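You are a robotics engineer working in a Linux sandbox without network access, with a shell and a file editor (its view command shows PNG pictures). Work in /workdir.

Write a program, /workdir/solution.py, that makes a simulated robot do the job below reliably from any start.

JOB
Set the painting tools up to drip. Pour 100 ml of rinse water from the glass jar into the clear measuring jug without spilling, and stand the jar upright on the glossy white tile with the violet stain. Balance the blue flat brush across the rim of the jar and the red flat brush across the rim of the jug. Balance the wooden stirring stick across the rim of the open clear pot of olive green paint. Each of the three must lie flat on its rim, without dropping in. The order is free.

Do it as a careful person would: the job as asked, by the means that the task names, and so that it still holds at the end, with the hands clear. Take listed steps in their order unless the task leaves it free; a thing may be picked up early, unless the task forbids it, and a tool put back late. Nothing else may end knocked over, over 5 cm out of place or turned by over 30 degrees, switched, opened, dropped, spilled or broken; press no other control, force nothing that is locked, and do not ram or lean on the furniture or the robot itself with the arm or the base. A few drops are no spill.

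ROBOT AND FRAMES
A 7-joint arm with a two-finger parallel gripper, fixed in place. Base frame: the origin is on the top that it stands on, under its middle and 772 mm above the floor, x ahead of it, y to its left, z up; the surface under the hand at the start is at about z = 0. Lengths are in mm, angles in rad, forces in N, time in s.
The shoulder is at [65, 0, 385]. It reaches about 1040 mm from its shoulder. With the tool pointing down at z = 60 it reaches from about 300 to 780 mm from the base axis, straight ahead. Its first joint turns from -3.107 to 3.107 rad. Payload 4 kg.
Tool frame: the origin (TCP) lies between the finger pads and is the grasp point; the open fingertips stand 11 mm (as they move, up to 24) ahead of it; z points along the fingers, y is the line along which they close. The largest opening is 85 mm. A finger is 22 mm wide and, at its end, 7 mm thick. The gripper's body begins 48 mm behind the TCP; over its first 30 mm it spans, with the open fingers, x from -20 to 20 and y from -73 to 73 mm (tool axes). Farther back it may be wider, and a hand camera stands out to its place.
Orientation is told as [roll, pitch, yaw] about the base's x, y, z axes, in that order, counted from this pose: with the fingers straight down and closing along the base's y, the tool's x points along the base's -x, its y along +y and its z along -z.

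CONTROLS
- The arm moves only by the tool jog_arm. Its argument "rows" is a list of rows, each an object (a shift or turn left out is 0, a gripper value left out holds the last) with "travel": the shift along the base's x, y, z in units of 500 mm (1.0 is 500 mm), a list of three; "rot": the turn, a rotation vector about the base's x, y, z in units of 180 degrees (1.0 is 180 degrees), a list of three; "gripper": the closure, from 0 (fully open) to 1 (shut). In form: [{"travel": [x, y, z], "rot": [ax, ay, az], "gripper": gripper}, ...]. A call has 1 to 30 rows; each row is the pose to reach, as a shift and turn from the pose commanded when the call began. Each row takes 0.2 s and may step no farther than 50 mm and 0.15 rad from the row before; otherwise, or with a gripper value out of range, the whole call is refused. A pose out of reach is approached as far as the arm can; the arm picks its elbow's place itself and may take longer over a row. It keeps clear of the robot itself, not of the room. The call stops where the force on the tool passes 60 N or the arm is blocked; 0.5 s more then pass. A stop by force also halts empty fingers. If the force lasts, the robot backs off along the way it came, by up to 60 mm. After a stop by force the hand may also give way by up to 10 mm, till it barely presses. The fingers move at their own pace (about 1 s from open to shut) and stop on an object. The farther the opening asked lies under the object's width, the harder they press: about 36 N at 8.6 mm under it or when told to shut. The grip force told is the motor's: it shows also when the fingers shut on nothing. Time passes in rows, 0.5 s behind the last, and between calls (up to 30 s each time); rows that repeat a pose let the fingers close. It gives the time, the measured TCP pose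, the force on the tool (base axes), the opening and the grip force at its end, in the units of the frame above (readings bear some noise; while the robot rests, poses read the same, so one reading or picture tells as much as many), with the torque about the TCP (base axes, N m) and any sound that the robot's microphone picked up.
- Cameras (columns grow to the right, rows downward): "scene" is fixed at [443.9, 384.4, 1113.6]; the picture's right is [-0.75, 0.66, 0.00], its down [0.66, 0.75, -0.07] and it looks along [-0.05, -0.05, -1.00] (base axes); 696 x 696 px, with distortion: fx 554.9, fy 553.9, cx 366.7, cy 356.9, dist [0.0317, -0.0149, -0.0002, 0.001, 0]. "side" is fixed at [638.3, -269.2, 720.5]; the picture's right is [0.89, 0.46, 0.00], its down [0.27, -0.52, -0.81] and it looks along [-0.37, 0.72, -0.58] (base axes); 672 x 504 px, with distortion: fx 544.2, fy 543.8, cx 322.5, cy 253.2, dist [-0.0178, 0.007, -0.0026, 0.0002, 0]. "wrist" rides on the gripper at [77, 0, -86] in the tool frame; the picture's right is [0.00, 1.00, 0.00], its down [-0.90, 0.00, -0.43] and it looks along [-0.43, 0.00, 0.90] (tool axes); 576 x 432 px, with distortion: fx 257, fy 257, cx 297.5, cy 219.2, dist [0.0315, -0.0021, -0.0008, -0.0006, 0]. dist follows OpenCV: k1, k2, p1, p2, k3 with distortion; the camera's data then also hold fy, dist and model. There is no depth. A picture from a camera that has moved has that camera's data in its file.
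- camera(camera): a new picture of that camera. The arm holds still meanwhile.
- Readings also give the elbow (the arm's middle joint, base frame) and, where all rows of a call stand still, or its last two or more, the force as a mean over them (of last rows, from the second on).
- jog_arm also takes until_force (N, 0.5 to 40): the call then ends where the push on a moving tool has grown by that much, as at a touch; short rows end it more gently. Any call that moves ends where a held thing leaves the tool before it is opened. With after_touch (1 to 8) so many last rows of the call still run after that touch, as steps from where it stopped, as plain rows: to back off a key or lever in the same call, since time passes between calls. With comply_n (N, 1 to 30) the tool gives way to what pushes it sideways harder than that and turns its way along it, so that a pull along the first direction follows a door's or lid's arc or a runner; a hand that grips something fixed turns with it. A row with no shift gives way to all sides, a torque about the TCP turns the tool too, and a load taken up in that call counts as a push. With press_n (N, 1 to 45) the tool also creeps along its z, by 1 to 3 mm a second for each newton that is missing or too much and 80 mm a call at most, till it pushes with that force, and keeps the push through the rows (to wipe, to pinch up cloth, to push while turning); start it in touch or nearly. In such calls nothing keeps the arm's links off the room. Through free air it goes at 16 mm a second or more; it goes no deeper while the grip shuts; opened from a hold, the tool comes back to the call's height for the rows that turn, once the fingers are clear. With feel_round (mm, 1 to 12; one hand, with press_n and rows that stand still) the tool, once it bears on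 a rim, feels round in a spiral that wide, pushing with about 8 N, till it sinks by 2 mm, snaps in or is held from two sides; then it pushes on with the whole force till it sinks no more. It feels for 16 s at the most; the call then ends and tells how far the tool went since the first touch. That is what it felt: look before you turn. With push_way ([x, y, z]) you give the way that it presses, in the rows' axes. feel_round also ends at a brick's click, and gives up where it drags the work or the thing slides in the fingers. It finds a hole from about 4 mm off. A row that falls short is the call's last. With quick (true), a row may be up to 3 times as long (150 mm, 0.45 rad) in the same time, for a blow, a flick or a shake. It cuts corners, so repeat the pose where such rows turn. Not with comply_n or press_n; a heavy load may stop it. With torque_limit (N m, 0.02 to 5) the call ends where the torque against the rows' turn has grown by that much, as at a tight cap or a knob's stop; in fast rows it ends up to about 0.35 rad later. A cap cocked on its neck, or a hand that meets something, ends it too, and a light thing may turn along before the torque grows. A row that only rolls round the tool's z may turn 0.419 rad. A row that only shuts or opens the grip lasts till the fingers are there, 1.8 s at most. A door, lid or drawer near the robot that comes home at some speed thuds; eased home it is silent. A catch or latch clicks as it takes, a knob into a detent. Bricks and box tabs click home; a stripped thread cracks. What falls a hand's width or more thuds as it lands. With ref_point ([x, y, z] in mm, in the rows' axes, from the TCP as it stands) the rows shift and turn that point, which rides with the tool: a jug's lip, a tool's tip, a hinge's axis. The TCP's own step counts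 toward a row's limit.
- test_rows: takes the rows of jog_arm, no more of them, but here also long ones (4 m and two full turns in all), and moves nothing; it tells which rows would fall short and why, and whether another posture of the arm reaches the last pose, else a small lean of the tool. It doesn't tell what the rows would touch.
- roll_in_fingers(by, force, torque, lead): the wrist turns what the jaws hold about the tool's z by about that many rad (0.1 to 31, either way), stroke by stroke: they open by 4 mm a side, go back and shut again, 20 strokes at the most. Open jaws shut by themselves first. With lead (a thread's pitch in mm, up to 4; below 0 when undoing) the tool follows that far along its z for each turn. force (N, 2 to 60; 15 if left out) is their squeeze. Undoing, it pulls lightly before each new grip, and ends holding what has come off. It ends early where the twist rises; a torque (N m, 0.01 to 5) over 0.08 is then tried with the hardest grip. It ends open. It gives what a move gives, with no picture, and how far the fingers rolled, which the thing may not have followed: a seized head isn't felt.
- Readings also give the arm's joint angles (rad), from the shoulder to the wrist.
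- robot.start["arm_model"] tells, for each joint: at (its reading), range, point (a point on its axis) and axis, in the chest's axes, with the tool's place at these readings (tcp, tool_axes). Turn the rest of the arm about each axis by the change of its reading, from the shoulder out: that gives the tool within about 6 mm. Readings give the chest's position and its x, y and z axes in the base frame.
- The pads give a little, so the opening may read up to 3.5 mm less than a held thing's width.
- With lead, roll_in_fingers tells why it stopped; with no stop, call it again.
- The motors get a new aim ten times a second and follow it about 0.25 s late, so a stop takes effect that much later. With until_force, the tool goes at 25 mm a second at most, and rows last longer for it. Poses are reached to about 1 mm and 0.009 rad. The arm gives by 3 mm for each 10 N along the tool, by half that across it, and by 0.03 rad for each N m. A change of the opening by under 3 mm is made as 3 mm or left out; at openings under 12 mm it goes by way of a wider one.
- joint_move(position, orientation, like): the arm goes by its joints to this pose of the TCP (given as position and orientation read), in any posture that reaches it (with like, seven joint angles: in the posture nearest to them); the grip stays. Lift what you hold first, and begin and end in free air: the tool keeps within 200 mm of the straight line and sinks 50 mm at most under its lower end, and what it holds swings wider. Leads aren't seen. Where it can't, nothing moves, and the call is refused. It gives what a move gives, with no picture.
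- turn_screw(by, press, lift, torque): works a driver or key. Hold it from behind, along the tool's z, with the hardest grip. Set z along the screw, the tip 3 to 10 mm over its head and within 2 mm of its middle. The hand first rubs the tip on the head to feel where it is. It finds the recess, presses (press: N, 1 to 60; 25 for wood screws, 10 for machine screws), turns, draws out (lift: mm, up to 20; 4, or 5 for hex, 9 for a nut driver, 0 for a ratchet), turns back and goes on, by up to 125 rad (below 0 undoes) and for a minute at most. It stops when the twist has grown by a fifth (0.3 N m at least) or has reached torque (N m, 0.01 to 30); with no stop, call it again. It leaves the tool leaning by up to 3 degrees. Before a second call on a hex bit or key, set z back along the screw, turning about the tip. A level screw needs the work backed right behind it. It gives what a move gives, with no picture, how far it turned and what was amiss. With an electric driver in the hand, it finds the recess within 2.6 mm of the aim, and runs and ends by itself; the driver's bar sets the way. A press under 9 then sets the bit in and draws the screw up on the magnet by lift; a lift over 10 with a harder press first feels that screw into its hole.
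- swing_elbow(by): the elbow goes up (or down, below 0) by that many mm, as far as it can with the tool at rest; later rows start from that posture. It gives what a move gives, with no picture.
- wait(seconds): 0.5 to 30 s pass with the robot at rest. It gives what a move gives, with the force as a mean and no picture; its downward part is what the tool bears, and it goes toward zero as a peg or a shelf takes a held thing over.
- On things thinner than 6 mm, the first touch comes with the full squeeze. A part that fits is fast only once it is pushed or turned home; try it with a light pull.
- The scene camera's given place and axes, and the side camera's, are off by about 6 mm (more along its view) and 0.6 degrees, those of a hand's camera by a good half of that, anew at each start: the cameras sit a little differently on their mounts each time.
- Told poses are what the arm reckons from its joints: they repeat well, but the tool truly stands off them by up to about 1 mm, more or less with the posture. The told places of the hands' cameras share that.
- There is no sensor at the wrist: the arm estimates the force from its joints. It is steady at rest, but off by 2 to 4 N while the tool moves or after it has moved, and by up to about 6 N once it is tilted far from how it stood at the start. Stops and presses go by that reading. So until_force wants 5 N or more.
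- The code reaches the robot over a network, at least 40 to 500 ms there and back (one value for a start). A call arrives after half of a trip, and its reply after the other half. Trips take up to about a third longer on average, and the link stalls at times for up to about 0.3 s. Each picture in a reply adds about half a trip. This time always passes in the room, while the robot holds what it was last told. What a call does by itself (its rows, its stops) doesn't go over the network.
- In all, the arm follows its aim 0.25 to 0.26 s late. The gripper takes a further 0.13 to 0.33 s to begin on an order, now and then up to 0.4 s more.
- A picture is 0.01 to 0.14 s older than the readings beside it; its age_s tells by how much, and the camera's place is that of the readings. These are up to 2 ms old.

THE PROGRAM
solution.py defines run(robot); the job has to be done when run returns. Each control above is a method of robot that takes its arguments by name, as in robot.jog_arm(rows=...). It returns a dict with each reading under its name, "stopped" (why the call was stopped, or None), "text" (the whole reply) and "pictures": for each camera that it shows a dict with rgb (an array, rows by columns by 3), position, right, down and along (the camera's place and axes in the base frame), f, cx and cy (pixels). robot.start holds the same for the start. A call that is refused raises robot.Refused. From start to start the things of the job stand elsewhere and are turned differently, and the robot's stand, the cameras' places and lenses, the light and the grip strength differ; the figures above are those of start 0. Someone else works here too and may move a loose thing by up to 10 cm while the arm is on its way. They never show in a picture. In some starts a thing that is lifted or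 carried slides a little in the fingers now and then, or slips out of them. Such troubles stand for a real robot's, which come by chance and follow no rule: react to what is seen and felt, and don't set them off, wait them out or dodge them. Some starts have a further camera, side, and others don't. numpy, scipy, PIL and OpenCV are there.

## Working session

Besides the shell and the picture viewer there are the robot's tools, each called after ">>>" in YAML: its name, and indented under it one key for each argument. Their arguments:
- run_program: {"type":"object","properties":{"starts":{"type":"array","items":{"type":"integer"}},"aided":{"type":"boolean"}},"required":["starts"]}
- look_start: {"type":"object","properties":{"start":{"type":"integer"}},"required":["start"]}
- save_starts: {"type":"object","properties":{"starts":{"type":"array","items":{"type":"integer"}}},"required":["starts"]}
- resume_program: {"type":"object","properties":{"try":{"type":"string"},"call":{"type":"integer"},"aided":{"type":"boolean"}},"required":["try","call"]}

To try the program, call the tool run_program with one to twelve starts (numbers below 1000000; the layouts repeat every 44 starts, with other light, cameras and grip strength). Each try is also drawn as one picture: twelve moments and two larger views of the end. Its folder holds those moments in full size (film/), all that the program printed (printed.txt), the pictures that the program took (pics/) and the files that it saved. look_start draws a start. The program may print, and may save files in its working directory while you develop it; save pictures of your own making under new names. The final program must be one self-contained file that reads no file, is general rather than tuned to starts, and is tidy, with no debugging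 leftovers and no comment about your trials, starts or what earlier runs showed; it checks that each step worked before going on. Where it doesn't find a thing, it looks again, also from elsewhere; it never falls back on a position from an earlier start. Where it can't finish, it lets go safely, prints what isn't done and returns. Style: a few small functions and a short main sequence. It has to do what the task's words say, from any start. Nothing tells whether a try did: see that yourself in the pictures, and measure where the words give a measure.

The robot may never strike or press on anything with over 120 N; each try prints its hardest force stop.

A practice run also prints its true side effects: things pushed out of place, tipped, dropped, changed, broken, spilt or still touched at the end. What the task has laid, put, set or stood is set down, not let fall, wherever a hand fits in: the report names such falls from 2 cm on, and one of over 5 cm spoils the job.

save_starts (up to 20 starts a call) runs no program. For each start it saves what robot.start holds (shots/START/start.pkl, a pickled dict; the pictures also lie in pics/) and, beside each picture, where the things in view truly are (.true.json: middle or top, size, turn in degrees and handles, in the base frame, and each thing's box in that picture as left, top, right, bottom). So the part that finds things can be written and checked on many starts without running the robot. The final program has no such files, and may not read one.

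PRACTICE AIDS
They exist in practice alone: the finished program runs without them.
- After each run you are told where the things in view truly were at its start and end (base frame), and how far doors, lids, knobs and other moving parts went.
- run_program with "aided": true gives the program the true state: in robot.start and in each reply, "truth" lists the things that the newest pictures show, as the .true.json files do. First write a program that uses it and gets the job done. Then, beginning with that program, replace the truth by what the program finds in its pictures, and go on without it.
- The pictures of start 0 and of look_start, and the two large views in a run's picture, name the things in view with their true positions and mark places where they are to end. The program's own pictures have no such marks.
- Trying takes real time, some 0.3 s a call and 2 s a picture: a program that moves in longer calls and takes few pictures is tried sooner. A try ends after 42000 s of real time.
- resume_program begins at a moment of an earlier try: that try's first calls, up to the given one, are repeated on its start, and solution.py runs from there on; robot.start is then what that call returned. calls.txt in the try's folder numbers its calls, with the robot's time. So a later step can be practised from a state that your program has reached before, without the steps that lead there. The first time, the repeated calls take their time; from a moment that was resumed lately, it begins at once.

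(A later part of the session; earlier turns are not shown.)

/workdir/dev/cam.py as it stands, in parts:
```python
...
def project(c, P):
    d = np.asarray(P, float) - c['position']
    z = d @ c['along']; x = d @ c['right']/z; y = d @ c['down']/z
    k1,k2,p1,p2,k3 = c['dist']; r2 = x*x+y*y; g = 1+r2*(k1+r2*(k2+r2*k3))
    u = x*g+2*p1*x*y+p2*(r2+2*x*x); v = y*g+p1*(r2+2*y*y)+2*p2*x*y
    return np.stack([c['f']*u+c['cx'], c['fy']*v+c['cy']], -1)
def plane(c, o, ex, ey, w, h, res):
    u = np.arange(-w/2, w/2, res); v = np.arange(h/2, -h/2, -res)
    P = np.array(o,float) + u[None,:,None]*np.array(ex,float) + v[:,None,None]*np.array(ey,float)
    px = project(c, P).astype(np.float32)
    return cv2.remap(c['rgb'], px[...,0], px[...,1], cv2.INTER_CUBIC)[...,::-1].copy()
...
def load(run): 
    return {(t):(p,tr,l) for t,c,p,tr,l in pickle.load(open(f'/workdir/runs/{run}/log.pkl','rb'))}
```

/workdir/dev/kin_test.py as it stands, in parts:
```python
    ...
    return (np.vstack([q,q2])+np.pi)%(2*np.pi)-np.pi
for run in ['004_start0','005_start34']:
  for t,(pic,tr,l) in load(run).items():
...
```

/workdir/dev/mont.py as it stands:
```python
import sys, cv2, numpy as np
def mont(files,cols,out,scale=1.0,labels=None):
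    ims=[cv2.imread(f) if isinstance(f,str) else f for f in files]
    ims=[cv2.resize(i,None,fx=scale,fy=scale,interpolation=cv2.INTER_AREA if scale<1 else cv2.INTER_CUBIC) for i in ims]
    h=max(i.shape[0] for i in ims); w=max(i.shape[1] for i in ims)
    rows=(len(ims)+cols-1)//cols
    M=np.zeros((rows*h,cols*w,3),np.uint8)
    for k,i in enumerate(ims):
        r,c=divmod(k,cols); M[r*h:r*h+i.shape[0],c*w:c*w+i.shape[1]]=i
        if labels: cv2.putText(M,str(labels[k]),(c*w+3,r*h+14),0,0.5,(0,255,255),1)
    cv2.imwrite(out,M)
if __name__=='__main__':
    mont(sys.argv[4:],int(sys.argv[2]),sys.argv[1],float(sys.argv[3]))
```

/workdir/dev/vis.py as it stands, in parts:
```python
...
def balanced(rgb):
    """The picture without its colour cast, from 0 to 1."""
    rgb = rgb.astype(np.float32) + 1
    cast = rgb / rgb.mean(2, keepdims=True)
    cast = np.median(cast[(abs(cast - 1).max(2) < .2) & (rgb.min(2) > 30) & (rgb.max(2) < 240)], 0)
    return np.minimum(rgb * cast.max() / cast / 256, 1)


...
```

View /workdir/view/a.png

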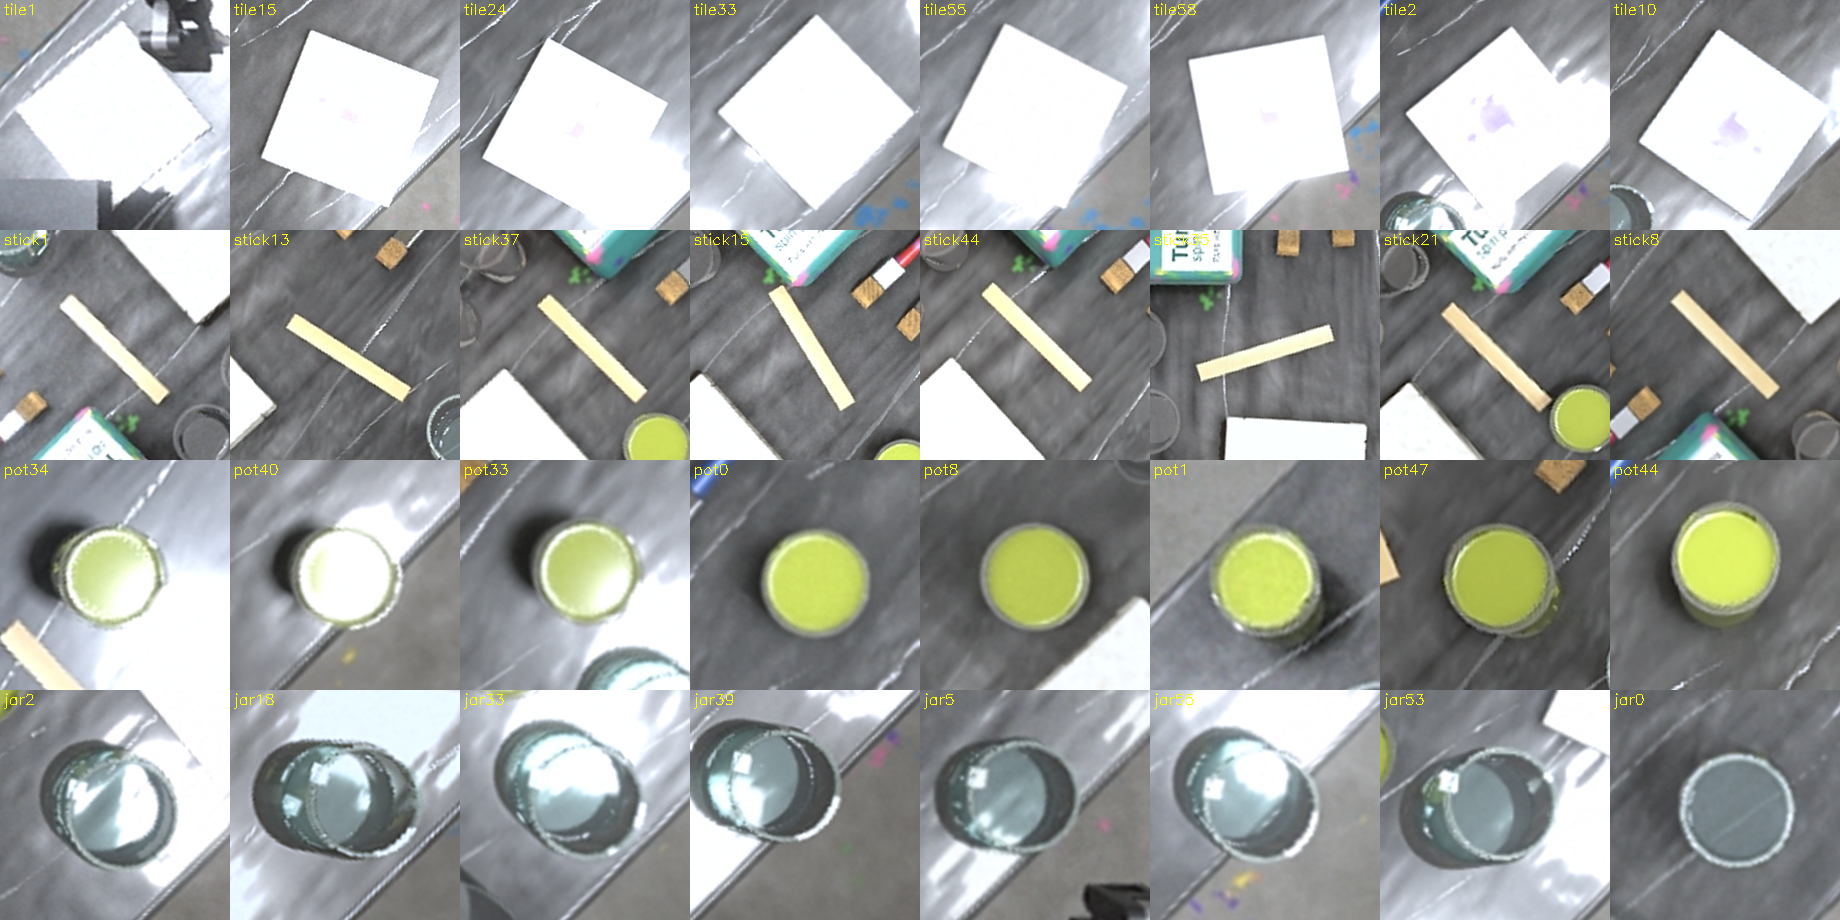

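```bash
cd /workdir; ls runs/008_start34 runs/008_start34/film runs/008_start34/pics | head -60; python - <<'EOF'
import sys; sys.path.insert(0,'dev')
from cam import *; from base import *
L=load('008_start34'); ims=[];lab=[]
f=np.array([np.cos(np.radians(100)),np.sin(np.radians(100)),0])
for t in ['S58','S70','SL95']:
    c=L[t][0]; u=project(c,[285,237,150]).astype(int); print(c['position'],u)
    ims.append(cv2.resize(c['rgb'][max(0,u[1]-110):u[1]+110,max(0,u[0]-130):u[0]+130,::-1],None,fx=2.2,fy=2.2,interpolation=cv2.INTER_CUBIC)); lab.append(t)
for t in ['T58a','T64a','T70a','T58','T64','T70']: ims.append(L[t][0]['rgb'][...,::-1]); lab.append(t)
mont(ims,3,'view/a.png',1,lab)
EOF
```

```text
runs/008_start34:
calls.txt
film
film.png
log.pkl
pics
printed.txt
solution.py

runs/008_start34/film:
00_0s.png
01_13s.png
02_26s.png
03_42s.png
04_58s.png
05_74s.png
06_100s.png
07_116s.png
08_134s.png
09_151s.png
10_169s.png
11_181s.png

runs/008_start34/pics:
000_scene.json
000_scene.png
000_side.json
000_side.png
000_wrist.json
000_wrist.png
005_wrist.json
005_wrist.png
009_wrist.json
009_wrist.png
014_wrist.json
014_wrist.png
015_side.json
015_side.png
018_wrist.json
018_wrist.png
020_wrist.json
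020_wrist.png
024_wrist.json
024_wrist.png
025_side.json
025_side.png
028_wrist.json
028_wrist.png
030_wrist.json
030_wrist.png
034_wrist.json
034_wrist.png
035_side.json
035_side.png
038_wrist.json
038_wrist.png
039_side.json
039_side.png
041_wrist.json
041_wrist.png
[ 610.3 -333.1  803.9] [247 342]
[ 610.3 -333.1  803.9] [247 342]
[ 610.3 -333.1  803.9] [247 342]
```

View /workdir/view/a.png

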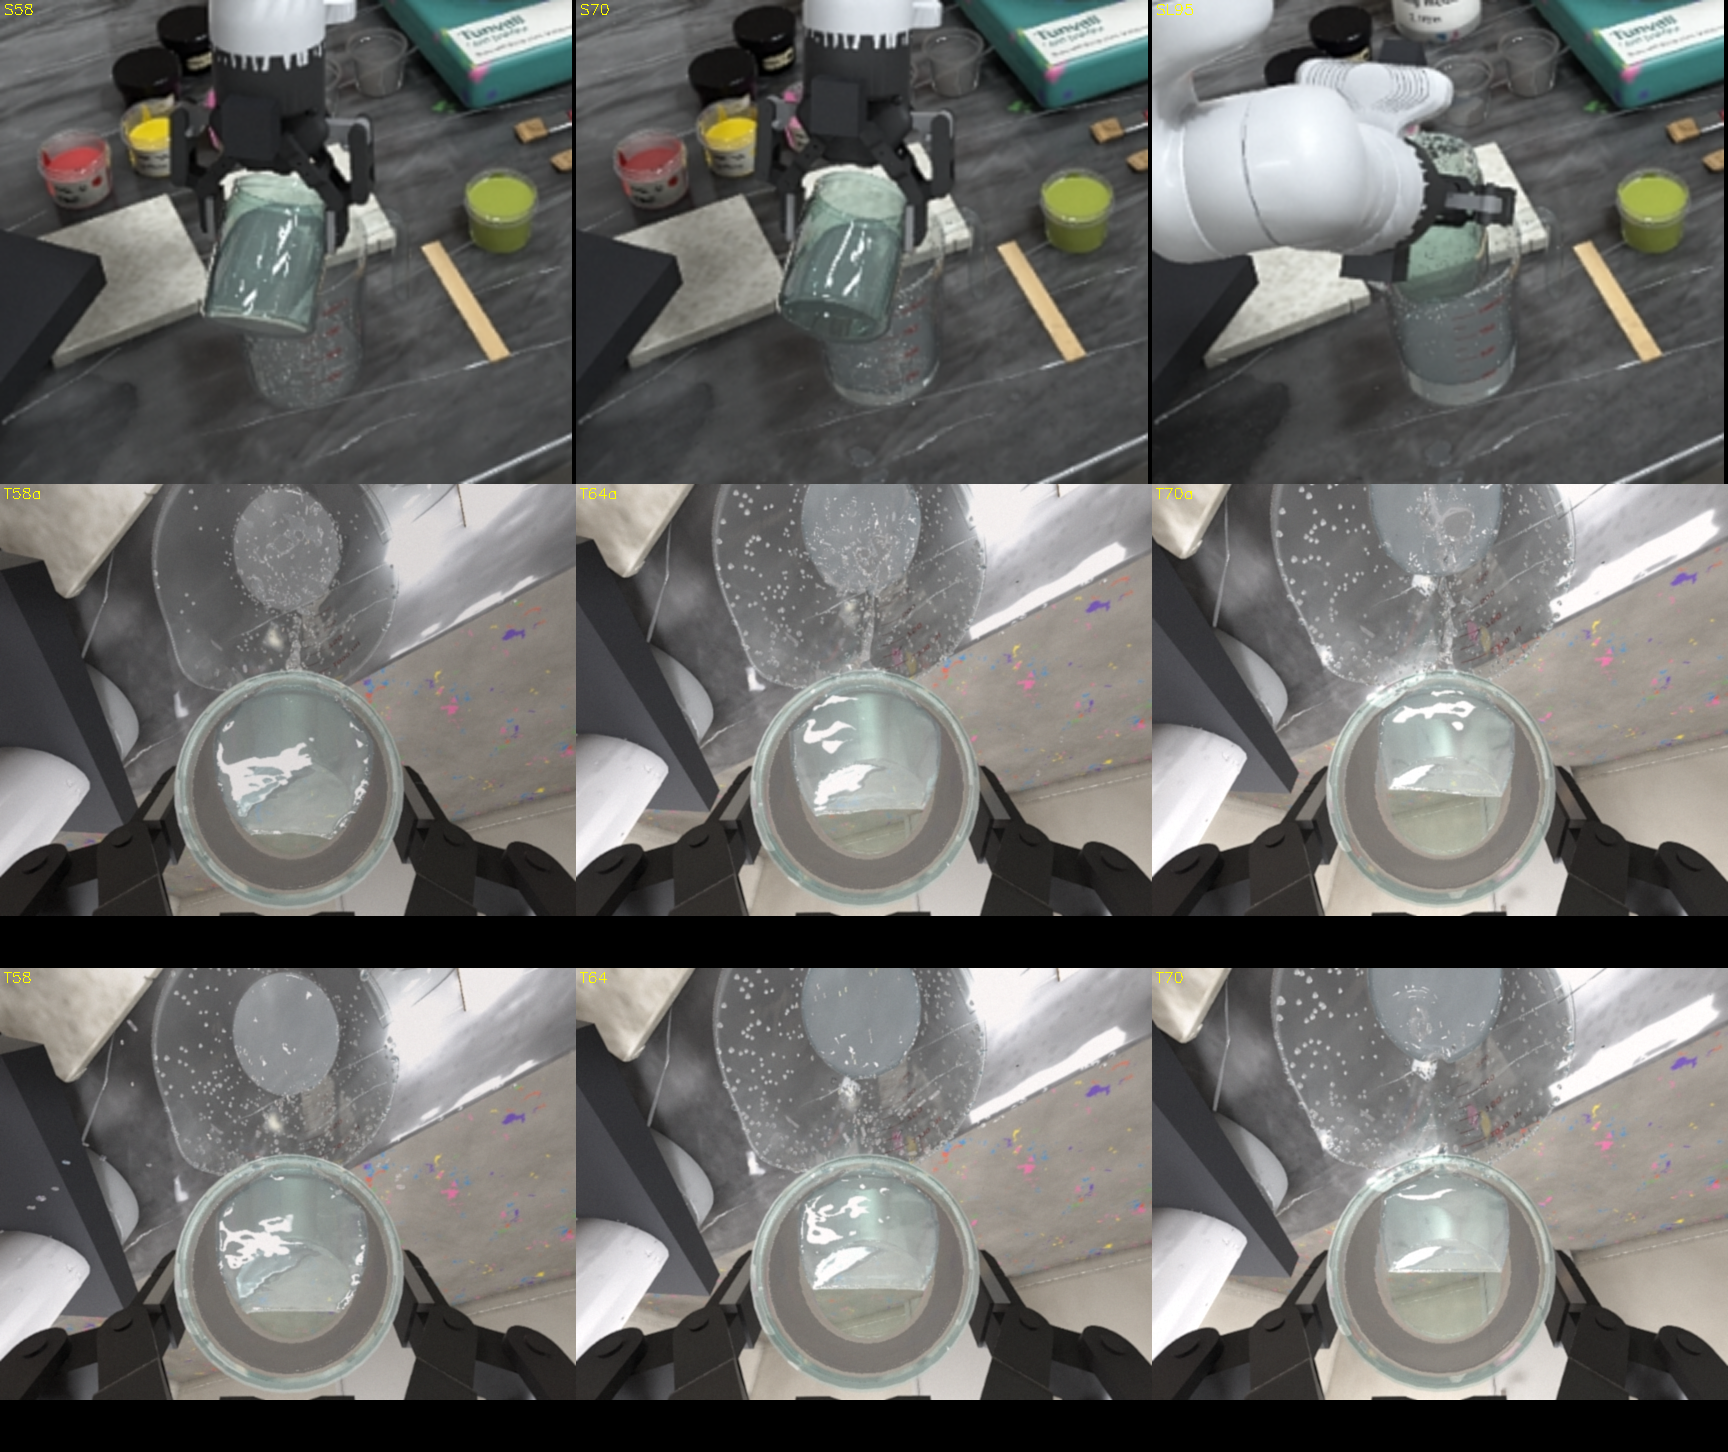

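```bash
cd /workdir; python - <<'EOF'
import sys; sys.path.insert(0,'dev')
from cam import *; from base import *; import vis
L=load('008_start34'); ims=[];lab=[]; im2=[]
def add(c,ctr,t):
    c=dict(c); c['rgb']=(vis.balanced(c['rgb'])*255).astype(np.uint8)
    im=plane(c,ctr,[1,0,0],[0,1,0],84,84,.28); ims.append(im); lab.append(t)
    f=cv2.GaussianBlur(im.astype(np.float32),(0,0),2)+10; q=(f[...,0]+f[...,1])/2/f[...,2]
    im2.append(cv2.cvtColor(np.clip((q-.9)*700,0,255).astype(np.uint8),cv2.COLOR_GRAY2BGR))
for t in ['closed','L0','L52','L58','L64','L70','L76','L82','L95']:
    c,tr,l=L[t]; add(c,np.array(l['position'])+[-4.7,2,28],t)
L=load('006_start34')
for t in ['jar closed','jar lifted']:
    c,tr,l=L[t]; add(c,np.array(l['position'])+[0,0,28],t)
L=load('004_start0'); add(L['jar top near'][0],[416,339,100],'s0')
mont(ims[:6]+im2[:6]+ims[6:]+im2[6:],6,'view/a.png',1,lab[:6]*2+lab[6:]*2)
EOF
```

```text
(no output)
```

View /workdir/view/a.png

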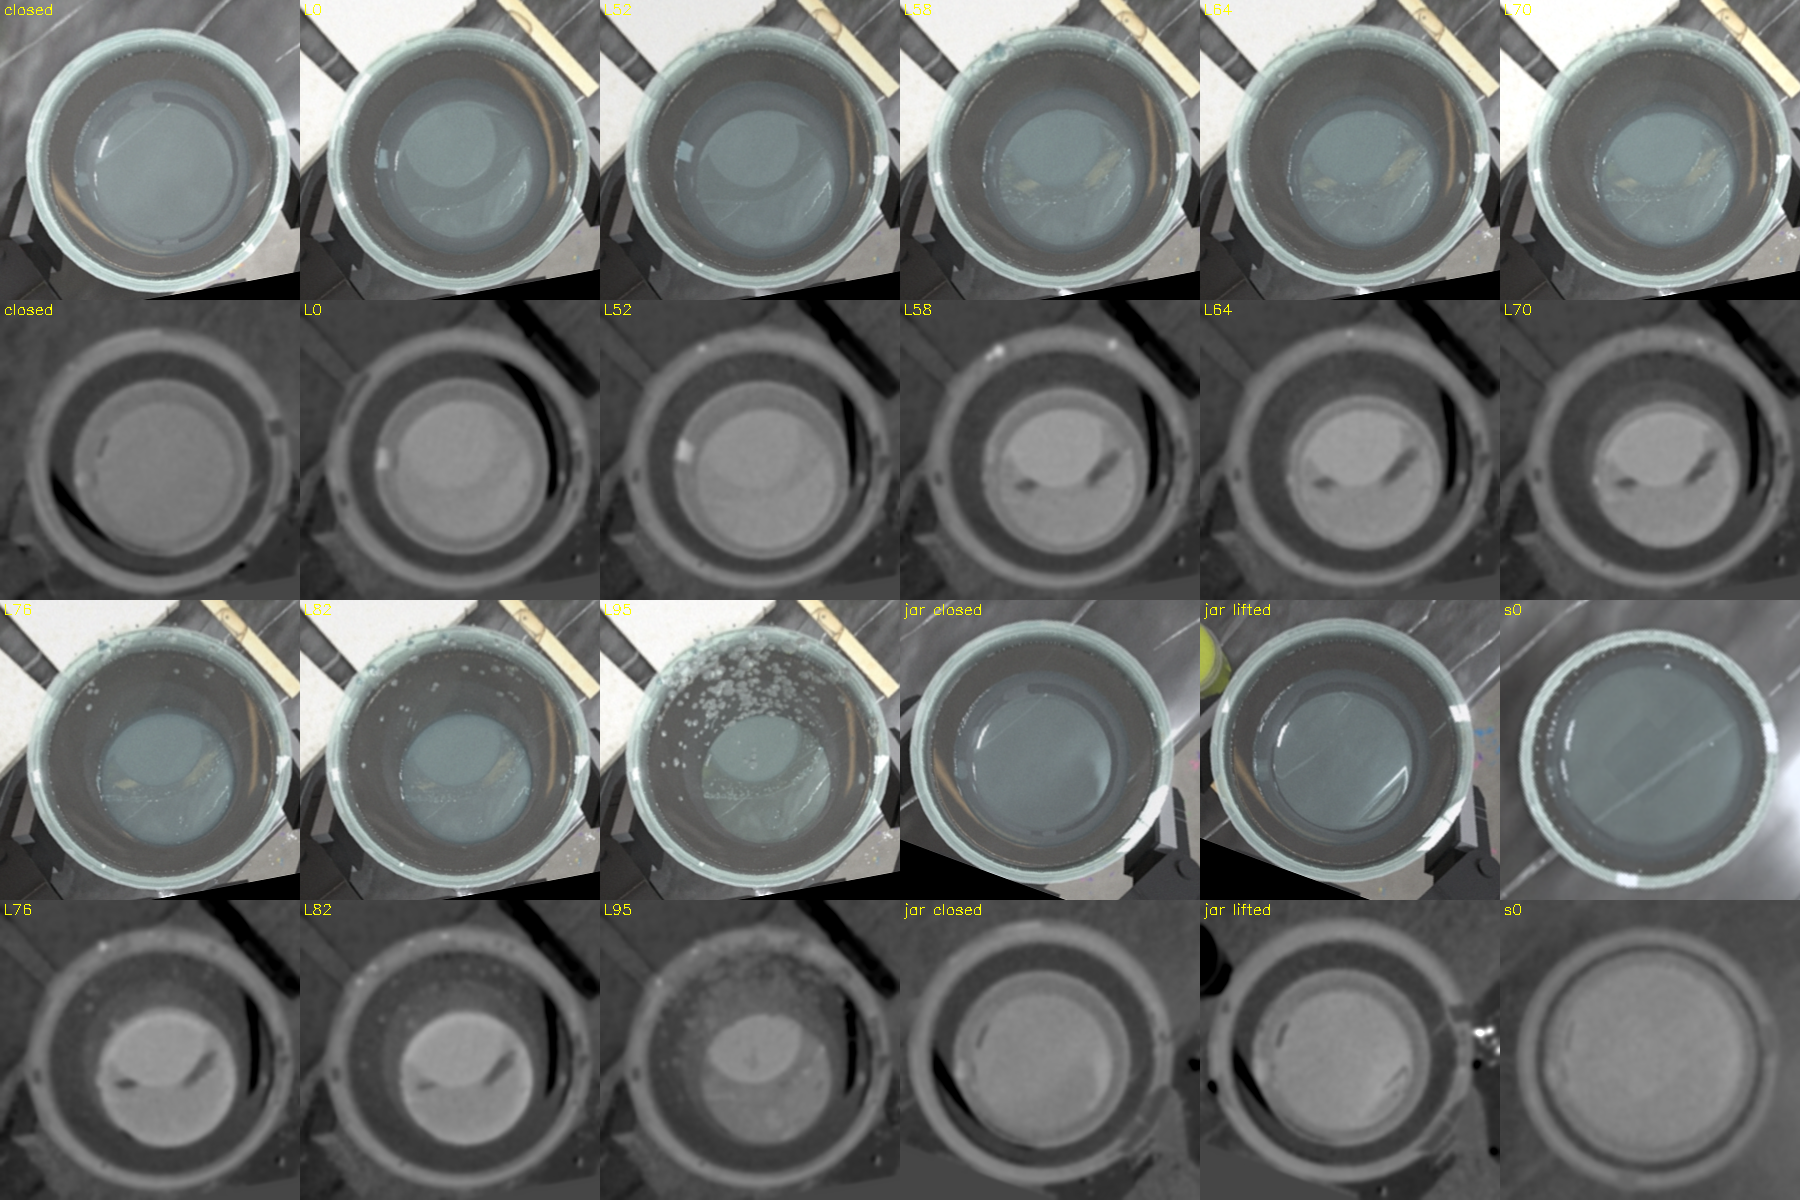

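```bash
cd /workdir; cat > dev/ring.py <<'EOF'
import sys; sys.path.insert(0,'/workdir/dev')
from vis import *
from scipy.optimize import minimize
from scipy.ndimage import map_coordinates
def prep(c):
    v=dict(c); v['rgb']=balanced(c['rgb']); v['clear']=np.ones(v['rgb'].shape[:2],np.float32)
    for k in('position','right','down','along'): v[k]=np.array(v[k],float)
    return v
def fit_ring(view, shade, radius, guesses, flat=np.eye(3)[:2]):
    turn=np.linspace(0,2*np.pi,90,endpoint=False)
    spokes=np.column_stack([np.cos(turn),np.sin(turn)])@flat
    gap=np.linalg.norm(guesses.mean(0)-view['position'])/view['f']
    def step(c):
        a,b=(map_coordinates(shade,np.moveaxis(project(view,c[...,None,:]+r*spokes),-1,0)[::-1],order=1) for r in(radius-gap,radius+gap))
        return np.tanh(a-b).mean(-1)
    best=guesses[step(guesses).argmax()]
    r=minimize(lambda c:-step(c),best,method='Nelder-Mead',options={'initial_simplex':best+np.vstack([np.zeros(3),np.eye(3)]),'xatol':.01})
    return r.x,-r.fun
def cloud(c,xy,z0,z1,s=1,sz=1.5):
    return np.mgrid[-xy:xy+.1:s,-xy:xy+.1:s,z0:z1:sz].reshape(3,-1).T+c
def shades(v):
    f=cv2.GaussianBlur(v['rgb'],(0,0),.8)+.04
    return -np.log(f.mean(2))/.4, np.log((f[...,1]+f[...,2])/2/f[...,0])/.06
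if __name__=='__main__':
    from cam import load
    np.set_printoptions(precision=2,suppress=True)
    L=load('008_start34'); L.update(load('006_start34'))
    for t in ['jar closed','jar lifted','closed','L0','L46','L52','L58','L64','L70','L76','L82','L95']:
        c,tr,l=L[t]; v=prep(c); dark,teal=shades(v); p=np.array(l['position'])
        rim,q=fit_ring(v,dark,33.4,cloud(p+[0,0,28],8,-6,6))
        rim2,q2=fit_ring(v,-teal,33.4,cloud(rim,1,-3,3))
        w,qw=fit_ring(v,teal,37,cloud(rim,7,-95,-20))
        d=np.linalg.norm(rim-w)
        print(t,rim-p,round(q,2),rim2-rim,round(q2,2),'water',w-rim,round(qw,2),'depth %.2f V %.1f'%(d,np.pi*37**2*(94-d)/1000),'tilt',np.degrees((rim-w)[:2]/d))
    c,tr,l=load('004_start0')['jar top near']; v=prep(c); dark,teal=shades(v)
    rim,q=fit_ring(v,dark,33.4,cloud(np.array([416,339,100]),8,-6,6)); w,qw=fit_ring(v,teal,37,cloud(rim,7,-95,-20)); print(rim,q,w-rim,qw,v['position'])
EOF
python dev/ring.py; cat runs/008_start34/printed.txt | cut -c1-260 | head -30
```

```text
jar closed [-2.73 -0.74 26.94] 0.62 [ 0.62 -0.21 -4.61] 0.5 water [ -0.02   0.46 -41.99] 0.7 depth 41.99 V 223.7 tilt [ 0.03 -0.63]
jar lifted [-2.62 -0.42 26.79] 0.64 [ 0.69 -0.16 -4.16] 0.52 water [ -0.36   0.59 -41.4 ] 0.67 depth 41.40 V 226.2 tilt [ 0.5  -0.81]
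closed [-2.52 -1.09 27.54] 0.59 [ 0.47 -0.22 -4.97] 0.52 water [ -0.4    0.22 -42.49] 0.7 depth 42.50 V 221.5 tilt [ 0.55 -0.3 ]
L0 [-2.37 -0.5  27.52] 0.53 [ 0.11 -0.82 -5.21] 0.48 water [ -0.5    0.04 -42.77] 0.73 depth 42.78 V 220.3 tilt [ 0.67 -0.06]
L46 [-2.06 -0.98 26.81] 0.48 [ 0.29 -0.63 -4.46] 0.48 water [ -0.24  -0.72 -41.61] 0.73 depth 41.62 V 225.3 tilt [0.34 0.99]
L52 [-2.85  0.14 27.98] 0.48 [ 0.54 -1.3  -5.76] 0.47 water [  0.25  -2.05 -42.72] 0.72 depth 42.77 V 220.3 tilt [-0.33  2.75]
L58 [-2.2   0.15 27.89] 0.47 [ 0.4  -1.23 -5.62] 0.48 water [  0.06  -2.15 -51.27] 0.66 depth 51.31 V 183.6 tilt [-0.07  2.4 ]
L64 [-2.58  0.63 27.77] 0.49 [ 0.45 -1.4  -5.48] 0.48 water [  0.38  -3.24 -61.75] 0.62 depth 61.83 V 138.3 tilt [-0.35  3.  ]
L70 [-2.27  0.3  27.91] 0.49 [ 0.47 -1.3  -5.58] 0.47 water [  0.19  -3.66 -70.47] 0.58 depth 70.57 V 100.8 tilt [-0.16  2.97]
L76 [-2.21 -0.09 28.18] 0.48 [ 0.43 -1.3  -5.48] 0.46 water [  0.07  -3.97 -78.85] 0.56 depth 78.95 V 64.7 tilt [-0.05  2.88]
L82 [-2.64 -0.13 26.92] 0.45 [ 0.48 -0.96 -4.41] 0.47 water [  0.29  -4.3  -85.2 ] 0.61 depth 85.31 V 37.4 tilt [-0.19  2.89]
L95 [-2.78  0.33 27.68] 0.45 [ 0.49 -1.2  -5.28] 0.41 water [  0.91  -5.38 -90.35] 0.33 depth 90.52 V 15.0 tilt [-0.58  3.41]
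[415.69 336.49  95.96] 0.8166912794113159 [ -0.14   0.04 -41.79] 0.5267802476882935 [418.  339.3 279.2]
over 19.4 [304.0, 195.5, 237.7] F [-0.2, -1.3, -1.3] gap 78.7 [0.227, 0.496, 0.394, 2.389, -1.141, 1.059, 2.885] [{'name': 'rinse jar', 'centre': [303.0, 200.0, 215.0], 'size': [80.0, 80.0, 100.0], 'yaw': 107.0, 'tilt': 0, 'foot_top_z': [165.0, 265.0]}] None
tilt 46 25.8 [305.1, 186.9, 221.8] F [-0.3, 0.2, -0.9] gap 78.7 [1.175, 0.342, 0.649, 2.227, -0.312, 0.67, 1.44] [{'name': 'rinse jar', 'centre': [307.0, 175.0, 203.0], 'size': [80.0, 80.0, 100.0], 'yaw': 110.0, 'tilt': 46, 'foot_top_z': [136.0, 270.0]}] None
waited 30.5 [305.1, 187.0, 221.9] F [-0.3, 0.0, -1.0] gap 78.7 [1.173, 0.342, 0.649, 2.227, -0.312, 0.668, 1.442] [{'name': 'rinse jar', 'centre': [307.0, 175.0, 203.0], 'size': [80.0, 80.0, 100.0], 'yaw': 110.0, 'tilt': 46, 'foot_top_z': [136.0, 270.0]}] None
up 37.1 [302.9, 196.1, 236.8] F [0.2, -2.0, -1.9] gap 78.7 [0.223, 0.496, 0.386, 2.391, -1.141, 1.054, 2.882] [{'name': 'rinse jar', 'centre': [302.0, 200.0, 215.0], 'size': [80.0, 80.0, 100.0], 'yaw': 108.0, 'tilt': 2, 'foot_top_z': [163.0, 266.0]}] None
tilt 52 41.7 [304.5, 188.1, 218.9] F [1.3, -0.7, -4.8] gap 78.7 [1.278, 0.393, 0.681, 2.185, -0.208, 0.709, 1.278] [{'name': 'rinse jar', 'centre': [308.0, 174.0, 202.0], 'size': [80.0, 80.0, 100.0], 'yaw': 113.0, 'tilt': 54, 'foot_top_z': [137.0, 268.0]}] Non
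waited 46.4 [304.5, 188.2, 218.9] F [1.4, -0.5, -4.9] gap 78.7 [1.278, 0.393, 0.679, 2.185, -0.208, 0.709, 1.278] [{'name': 'rinse jar', 'centre': [308.0, 174.0, 202.0], 'size': [80.0, 80.0, 100.0], 'yaw': 113.0, 'tilt': 54, 'foot_top_z': [137.0, 268.0]}] None
up 52.9 [303.4, 195.7, 237.1] F [-1.9, -2.8, -1.9] gap 78.7 [0.202, 0.49, 0.361, 2.391, -1.14, 1.04, 2.878] [{'name': 'rinse jar', 'centre': [303.0, 199.0, 215.0], 'size': [80.0, 80.0, 100.0], 'yaw': 108.0, 'tilt': 4, 'foot_top_z': [163.0, 268.0]}] None
tilt 58 57.7 [304.3, 189.6, 216.4] F [0.4, 0.3, -4.3] gap 78.7 [1.346, 0.454, 0.682, 2.135, -0.124, 0.766, 1.143] [{'name': 'rinse jar', 'centre': [307.0, 173.0, 202.0], 'size': [80.0, 80.0, 100.0], 'yaw': 116.0, 'tilt': 60, 'foot_top_z': [138.0, 266.0]}] None
waited 62.5 [304.4, 189.6, 216.2] F [0.1, 1.1, -3.4] gap 78.7 [1.344, 0.456, 0.682, 2.133, -0.126, 0.768, 1.143] [{'name': 'rinse jar', 'centre': [307.0, 174.0, 201.0], 'size': [80.0, 80.0, 100.0], 'yaw': 116.0, 'tilt': 60, 'foot_top_z': [137.0, 265.0]}] None
up 69.0 [303.0, 196.1, 236.7] F [0.4, -1.2, -0.7] gap 78.7 [0.178, 0.492, 0.328, 2.388, -1.134, 1.031, 2.871] [{'name': 'rinse jar', 'centre': [302.0, 200.0, 215.0], 'size': [80.0, 80.0, 100.0], 'yaw': 108.0, 'tilt': 3, 'foot_top_z': [163.0, 267.0]}] None
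tilt 64 74.0 [304.6, 192.3, 213.3] F [0.0, 0.5, -3.8] gap 78.7 [1.428, 0.536, 0.721, 2.077, -0.087, 0.838, 1.063] [{'name': 'rinse jar', 'centre': [308.0, 175.0, 200.0], 'size': [80.0, 80.0, 100.0], 'yaw': 119.0, 'tilt': 67, 'foot_top_z': [139.0, 262.0]}] None
waited 78.7 [304.3, 192.2, 213.5] F [-0.4, 0.6, -3.7] gap 78.7 [1.428, 0.534, 0.721, 2.079, -0.087, 0.836, 1.063] [{'name': 'rinse jar', 'centre': [308.0, 174.0, 201.0], 'size': [80.0, 80.0, 100.0], 'yaw': 119.0, 'tilt': 67, 'foot_top_z': [139.0, 262.0]}] None
up 85.2 [303.0, 195.8, 237.1] F [0.4, -2.3, 0.3] gap 78.7 [0.183, 0.487, 0.335, 2.395, -1.141, 1.028, 2.878] [{'name': 'rinse jar', 'centre': [303.0, 199.0, 215.0], 'size': [80.0, 80.0, 100.0], 'yaw': 108.0, 'tilt': 4, 'foot_top_z': [163.0, 268.0]}] None
tilt 70 90.4 [303.5, 194.4, 210.8] F [-0.5, 1.0, -3.9] gap 78.7 [1.484, 0.609, 0.738, 2.026, -0.058, 0.901, 0.997] [{'name': 'rinse jar', 'centre': [307.0, 176.0, 200.0], 'size': [80.0, 80.0, 100.0], 'yaw': 125.0, 'tilt': 73, 'foot_top_z': [142.0, 257.0]}] Non
waited 95.2 [303.5, 194.4, 210.9] F [-0.2, 1.1, -3.6] gap 78.7 [1.484, 0.609, 0.738, 2.028, -0.058, 0.901, 0.997] [{'name': 'rinse jar', 'centre': [307.0, 176.0, 200.0], 'size': [80.0, 80.0, 100.0], 'yaw': 125.0, 'tilt': 73, 'foot_top_z': [142.0, 258.0]}] None
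up 101.8 [303.1, 195.8, 237.5] F [-0.5, -1.3, 0.1] gap 78.7 [0.182, 0.489, 0.332, 2.386, -1.129, 1.033, 2.864] [{'name': 'rinse jar', 'centre': [303.0, 199.0, 215.0], 'size': [80.0, 80.0, 100.0], 'yaw': 108.0, 'tilt': 3, 'foot_top_z': [163.0, 268.0]}] None
tilt 76 107.3 [302.9, 196.9, 209.8] F [0.8, 0.2, -4.9] gap 78.7 [1.522, 0.689, 0.742, 1.962, -0.03, 0.988, 0.939] [{'name': 'rinse jar', 'centre': [307.0, 177.0, 201.0], 'size': [80.0, 80.0, 100.0], 'yaw': 137.0, 'tilt': 79, 'foot_top_z': [147.0, 255.0]}] None
waited 112.0 [302.9, 197.0, 210.0] F [1.0, 0.0, -4.8] gap 78.7 [1.522, 0.688, 0.742, 1.962, -0.03, 0.988, 0.939] [{'name': 'rinse jar', 'centre': [307.0, 177.0, 201.0], 'size': [80.0, 80.0, 100.0], 'yaw': 136.0, 'tilt': 79, 'foot_top_z': [147.0, 255.0]}] None
up 118.7 [303.0, 195.7, 236.7] F [0.2, -2.5, -1.1] gap 78.7 [0.185, 0.49, 0.337, 2.388, -1.133, 1.031, 2.866] [{'name': 'rinse jar', 'centre': [303.0, 199.0, 215.0], 'size': [80.0, 80.0, 100.0], 'yaw': 108.0, 'tilt': 3, 'foot_top_z': [162.0, 268.0]}] None
tilt 82 124.5 [302.5, 199.8, 209.3] F [0.6, -0.7, -5.5] gap 78.7 [1.559, 0.768, 0.75, 1.899, -0.009, 1.066, 0.897] [{'name': 'rinse jar', 'centre': [306.0, 179.0, 203.0], 'size': [80.0, 80.0, 100.0], 'yaw': 158.0, 'tilt': 85, 'foot_top_z': [153.0, 252.0]}] Non
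waited 129.2 [302.4, 199.8, 209.4] F [0.6, -0.9, -5.2] gap 78.7 [1.559, 0.766, 0.75, 1.899, -0.009, 1.066, 0.897] [{'name': 'rinse jar', 'centre': [306.0, 179.0, 203.0], 'size': [80.0, 80.0, 100.0], 'yaw': 157.0, 'tilt': 85, 'foot_top_z': [153.0, 252.0]}] None
up 135.7 [303.7, 195.9, 237.4] F [0.0, -0.3, -0.1] gap 78.7 [0.187, 0.492, 0.34, 2.386, -1.134, 1.037, 2.871] [{'name': 'rinse jar', 'centre': [303.0, 200.0, 215.0], 'size': [80.0, 80.0, 100.0], 'yaw': 108.0, 'tilt': 3, 'foot_top_z': [163.0, 268.0]}] None
tilt 95 141.9 [301.1, 208.7, 210.1] F [0.4, -0.1, -5.9] gap 78.7 [1.583, 0.932, 0.717, 1.742, 0.052, 1.267, 0.803] [{'name': 'rinse jar', 'centre': [305.0, 187.0, 208.0], 'size': [80.0, 80.0, 100.0], 'yaw': -124.0, 'tilt': 98, 'foot_top_z': [157.0, 260.0]}] No
waited 146.6 [301.0, 208.6, 210.1] F [0.3, -0.2, -6.1] gap 78.7 [1.583, 0.93, 0.717, 1.742, 0.051, 1.267, 0.803] [{'name': 'rinse jar', 'centre': [305.0, 187.0, 208.0], 'size': [80.0, 80.0, 100.0], 'yaw': -124.0, 'tilt': 98, 'foot_top_z': [156.0, 260.0]}] None
up 153.2 [303.7, 195.6, 237.1] F [-2.3, -2.1, 0.7] gap 78.7 [0.157, 0.485, 0.3, 2.389, -1.133, 1.014, 2.866] [{'name': 'rinse jar', 'centre': [303.0, 199.0, 215.0], 'size': [80.0, 80.0, 100.0], 'yaw': 108.0, 'tilt': 4, 'foot_top_z': [162.0, 268.0]}] None
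```

```bash
cd /workdir; python - <<'EOF'
import sys; sys.path.insert(0,'dev')
from ring import *; from cam import load, mont, stretch
L=load('008_start34'); L.update(load('006_start34')); L5=load('005_start34'); L4=load('004_start0')
ims=[];lab=[]
for t,c,g in [('closed',L['closed'][0],[552,342,100]),('pre',L['pre'][0],[552,342,100]),('jar pre',L['jar pre'][0],[552,342,100]),('5 top',L5['jar top'][0],[552,342,100]),('4 near',L4['jar top near'][0],[416,339,100]),('4 top',L4['jar top'][0],[416,339,100]),('4 30n',L4['jar 30 near'][0],[416,339,100]),('L70',L['L70'][0],np.array(L['L70'][2]['position'])+[0,0,28])]:
    v=prep(c); dark,teal=shades(v)
    rim,q=fit_ring(v,teal,37.4,cloud(np.array(g),8,-8,8)); rim1,q1=fit_ring(v,dark,33.4,cloud(np.array(g),8,-8,8))
    print(t,(v['position']-g).round(),(rim-g).round(1),round(q,2),(rim1-g).round(1),round(q1,2))
    a=np.linspace(0,2*np.pi,300); r=np.arange(28,44,.08)
    P=rim+r[:,None,None]*np.stack([np.cos(a),np.sin(a),0*a],-1)
    im=cv2.remap(v['rgb'],project(v,P),None,cv2.INTER_CUBIC); im=cv2.resize((np.clip(im,0,1)*255).astype(np.uint8)[...,::-1],None,fx=2.5,fy=1.5)
    for k in range(28,44,2): cv2.putText(im,f'-{k}',(0,int((k-28)/.08*1.5)+4),0,.35,(0,255,255),1)
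    ims.append(im); lab.append('    '+t)
mont(ims,2,'view/a.png',1,lab)
EOF
```

```text
closed [  2. -12.  87.] [-2.3 -5.4 -1.4] 0.44 [-1.8 -5.5 -0.6] 0.59
pre [ 10. -60. 137.] [-3.1 -3.7 -2. ] 0.36 [-2.4 -5.8  0.4] 0.53
jar pre [-20. -57. 136.] [-4.7 -2.3 -1.5] 0.39 [-4.7 -4.  -4. ] 0.53
5 top [  2.   0. 149.] [-5.9 -1.1  0.1] 0.41 [-5.3 -1.2  1.1] 0.75
4 near [  2.   0. 179.] [-0.9 -2.4 -3.6] 0.4 [-0.3 -2.5 -4. ] 0.82
4 top [  3.   2. 297.] [ 0.  -1.9  3. ] 0.43 [ 0.4 -2.  -4. ] 0.79
4 30n [ -22. -112.  110.] [ 0.9 -3.  -2.6] 0.28 [ 1.3 -1.9 -3.3] 0.57
L70 [ 2. -7. 87.] [-2.1  0.2 -1.1] 0.38 [-2.3  0.3 -0.1] 0.49
```

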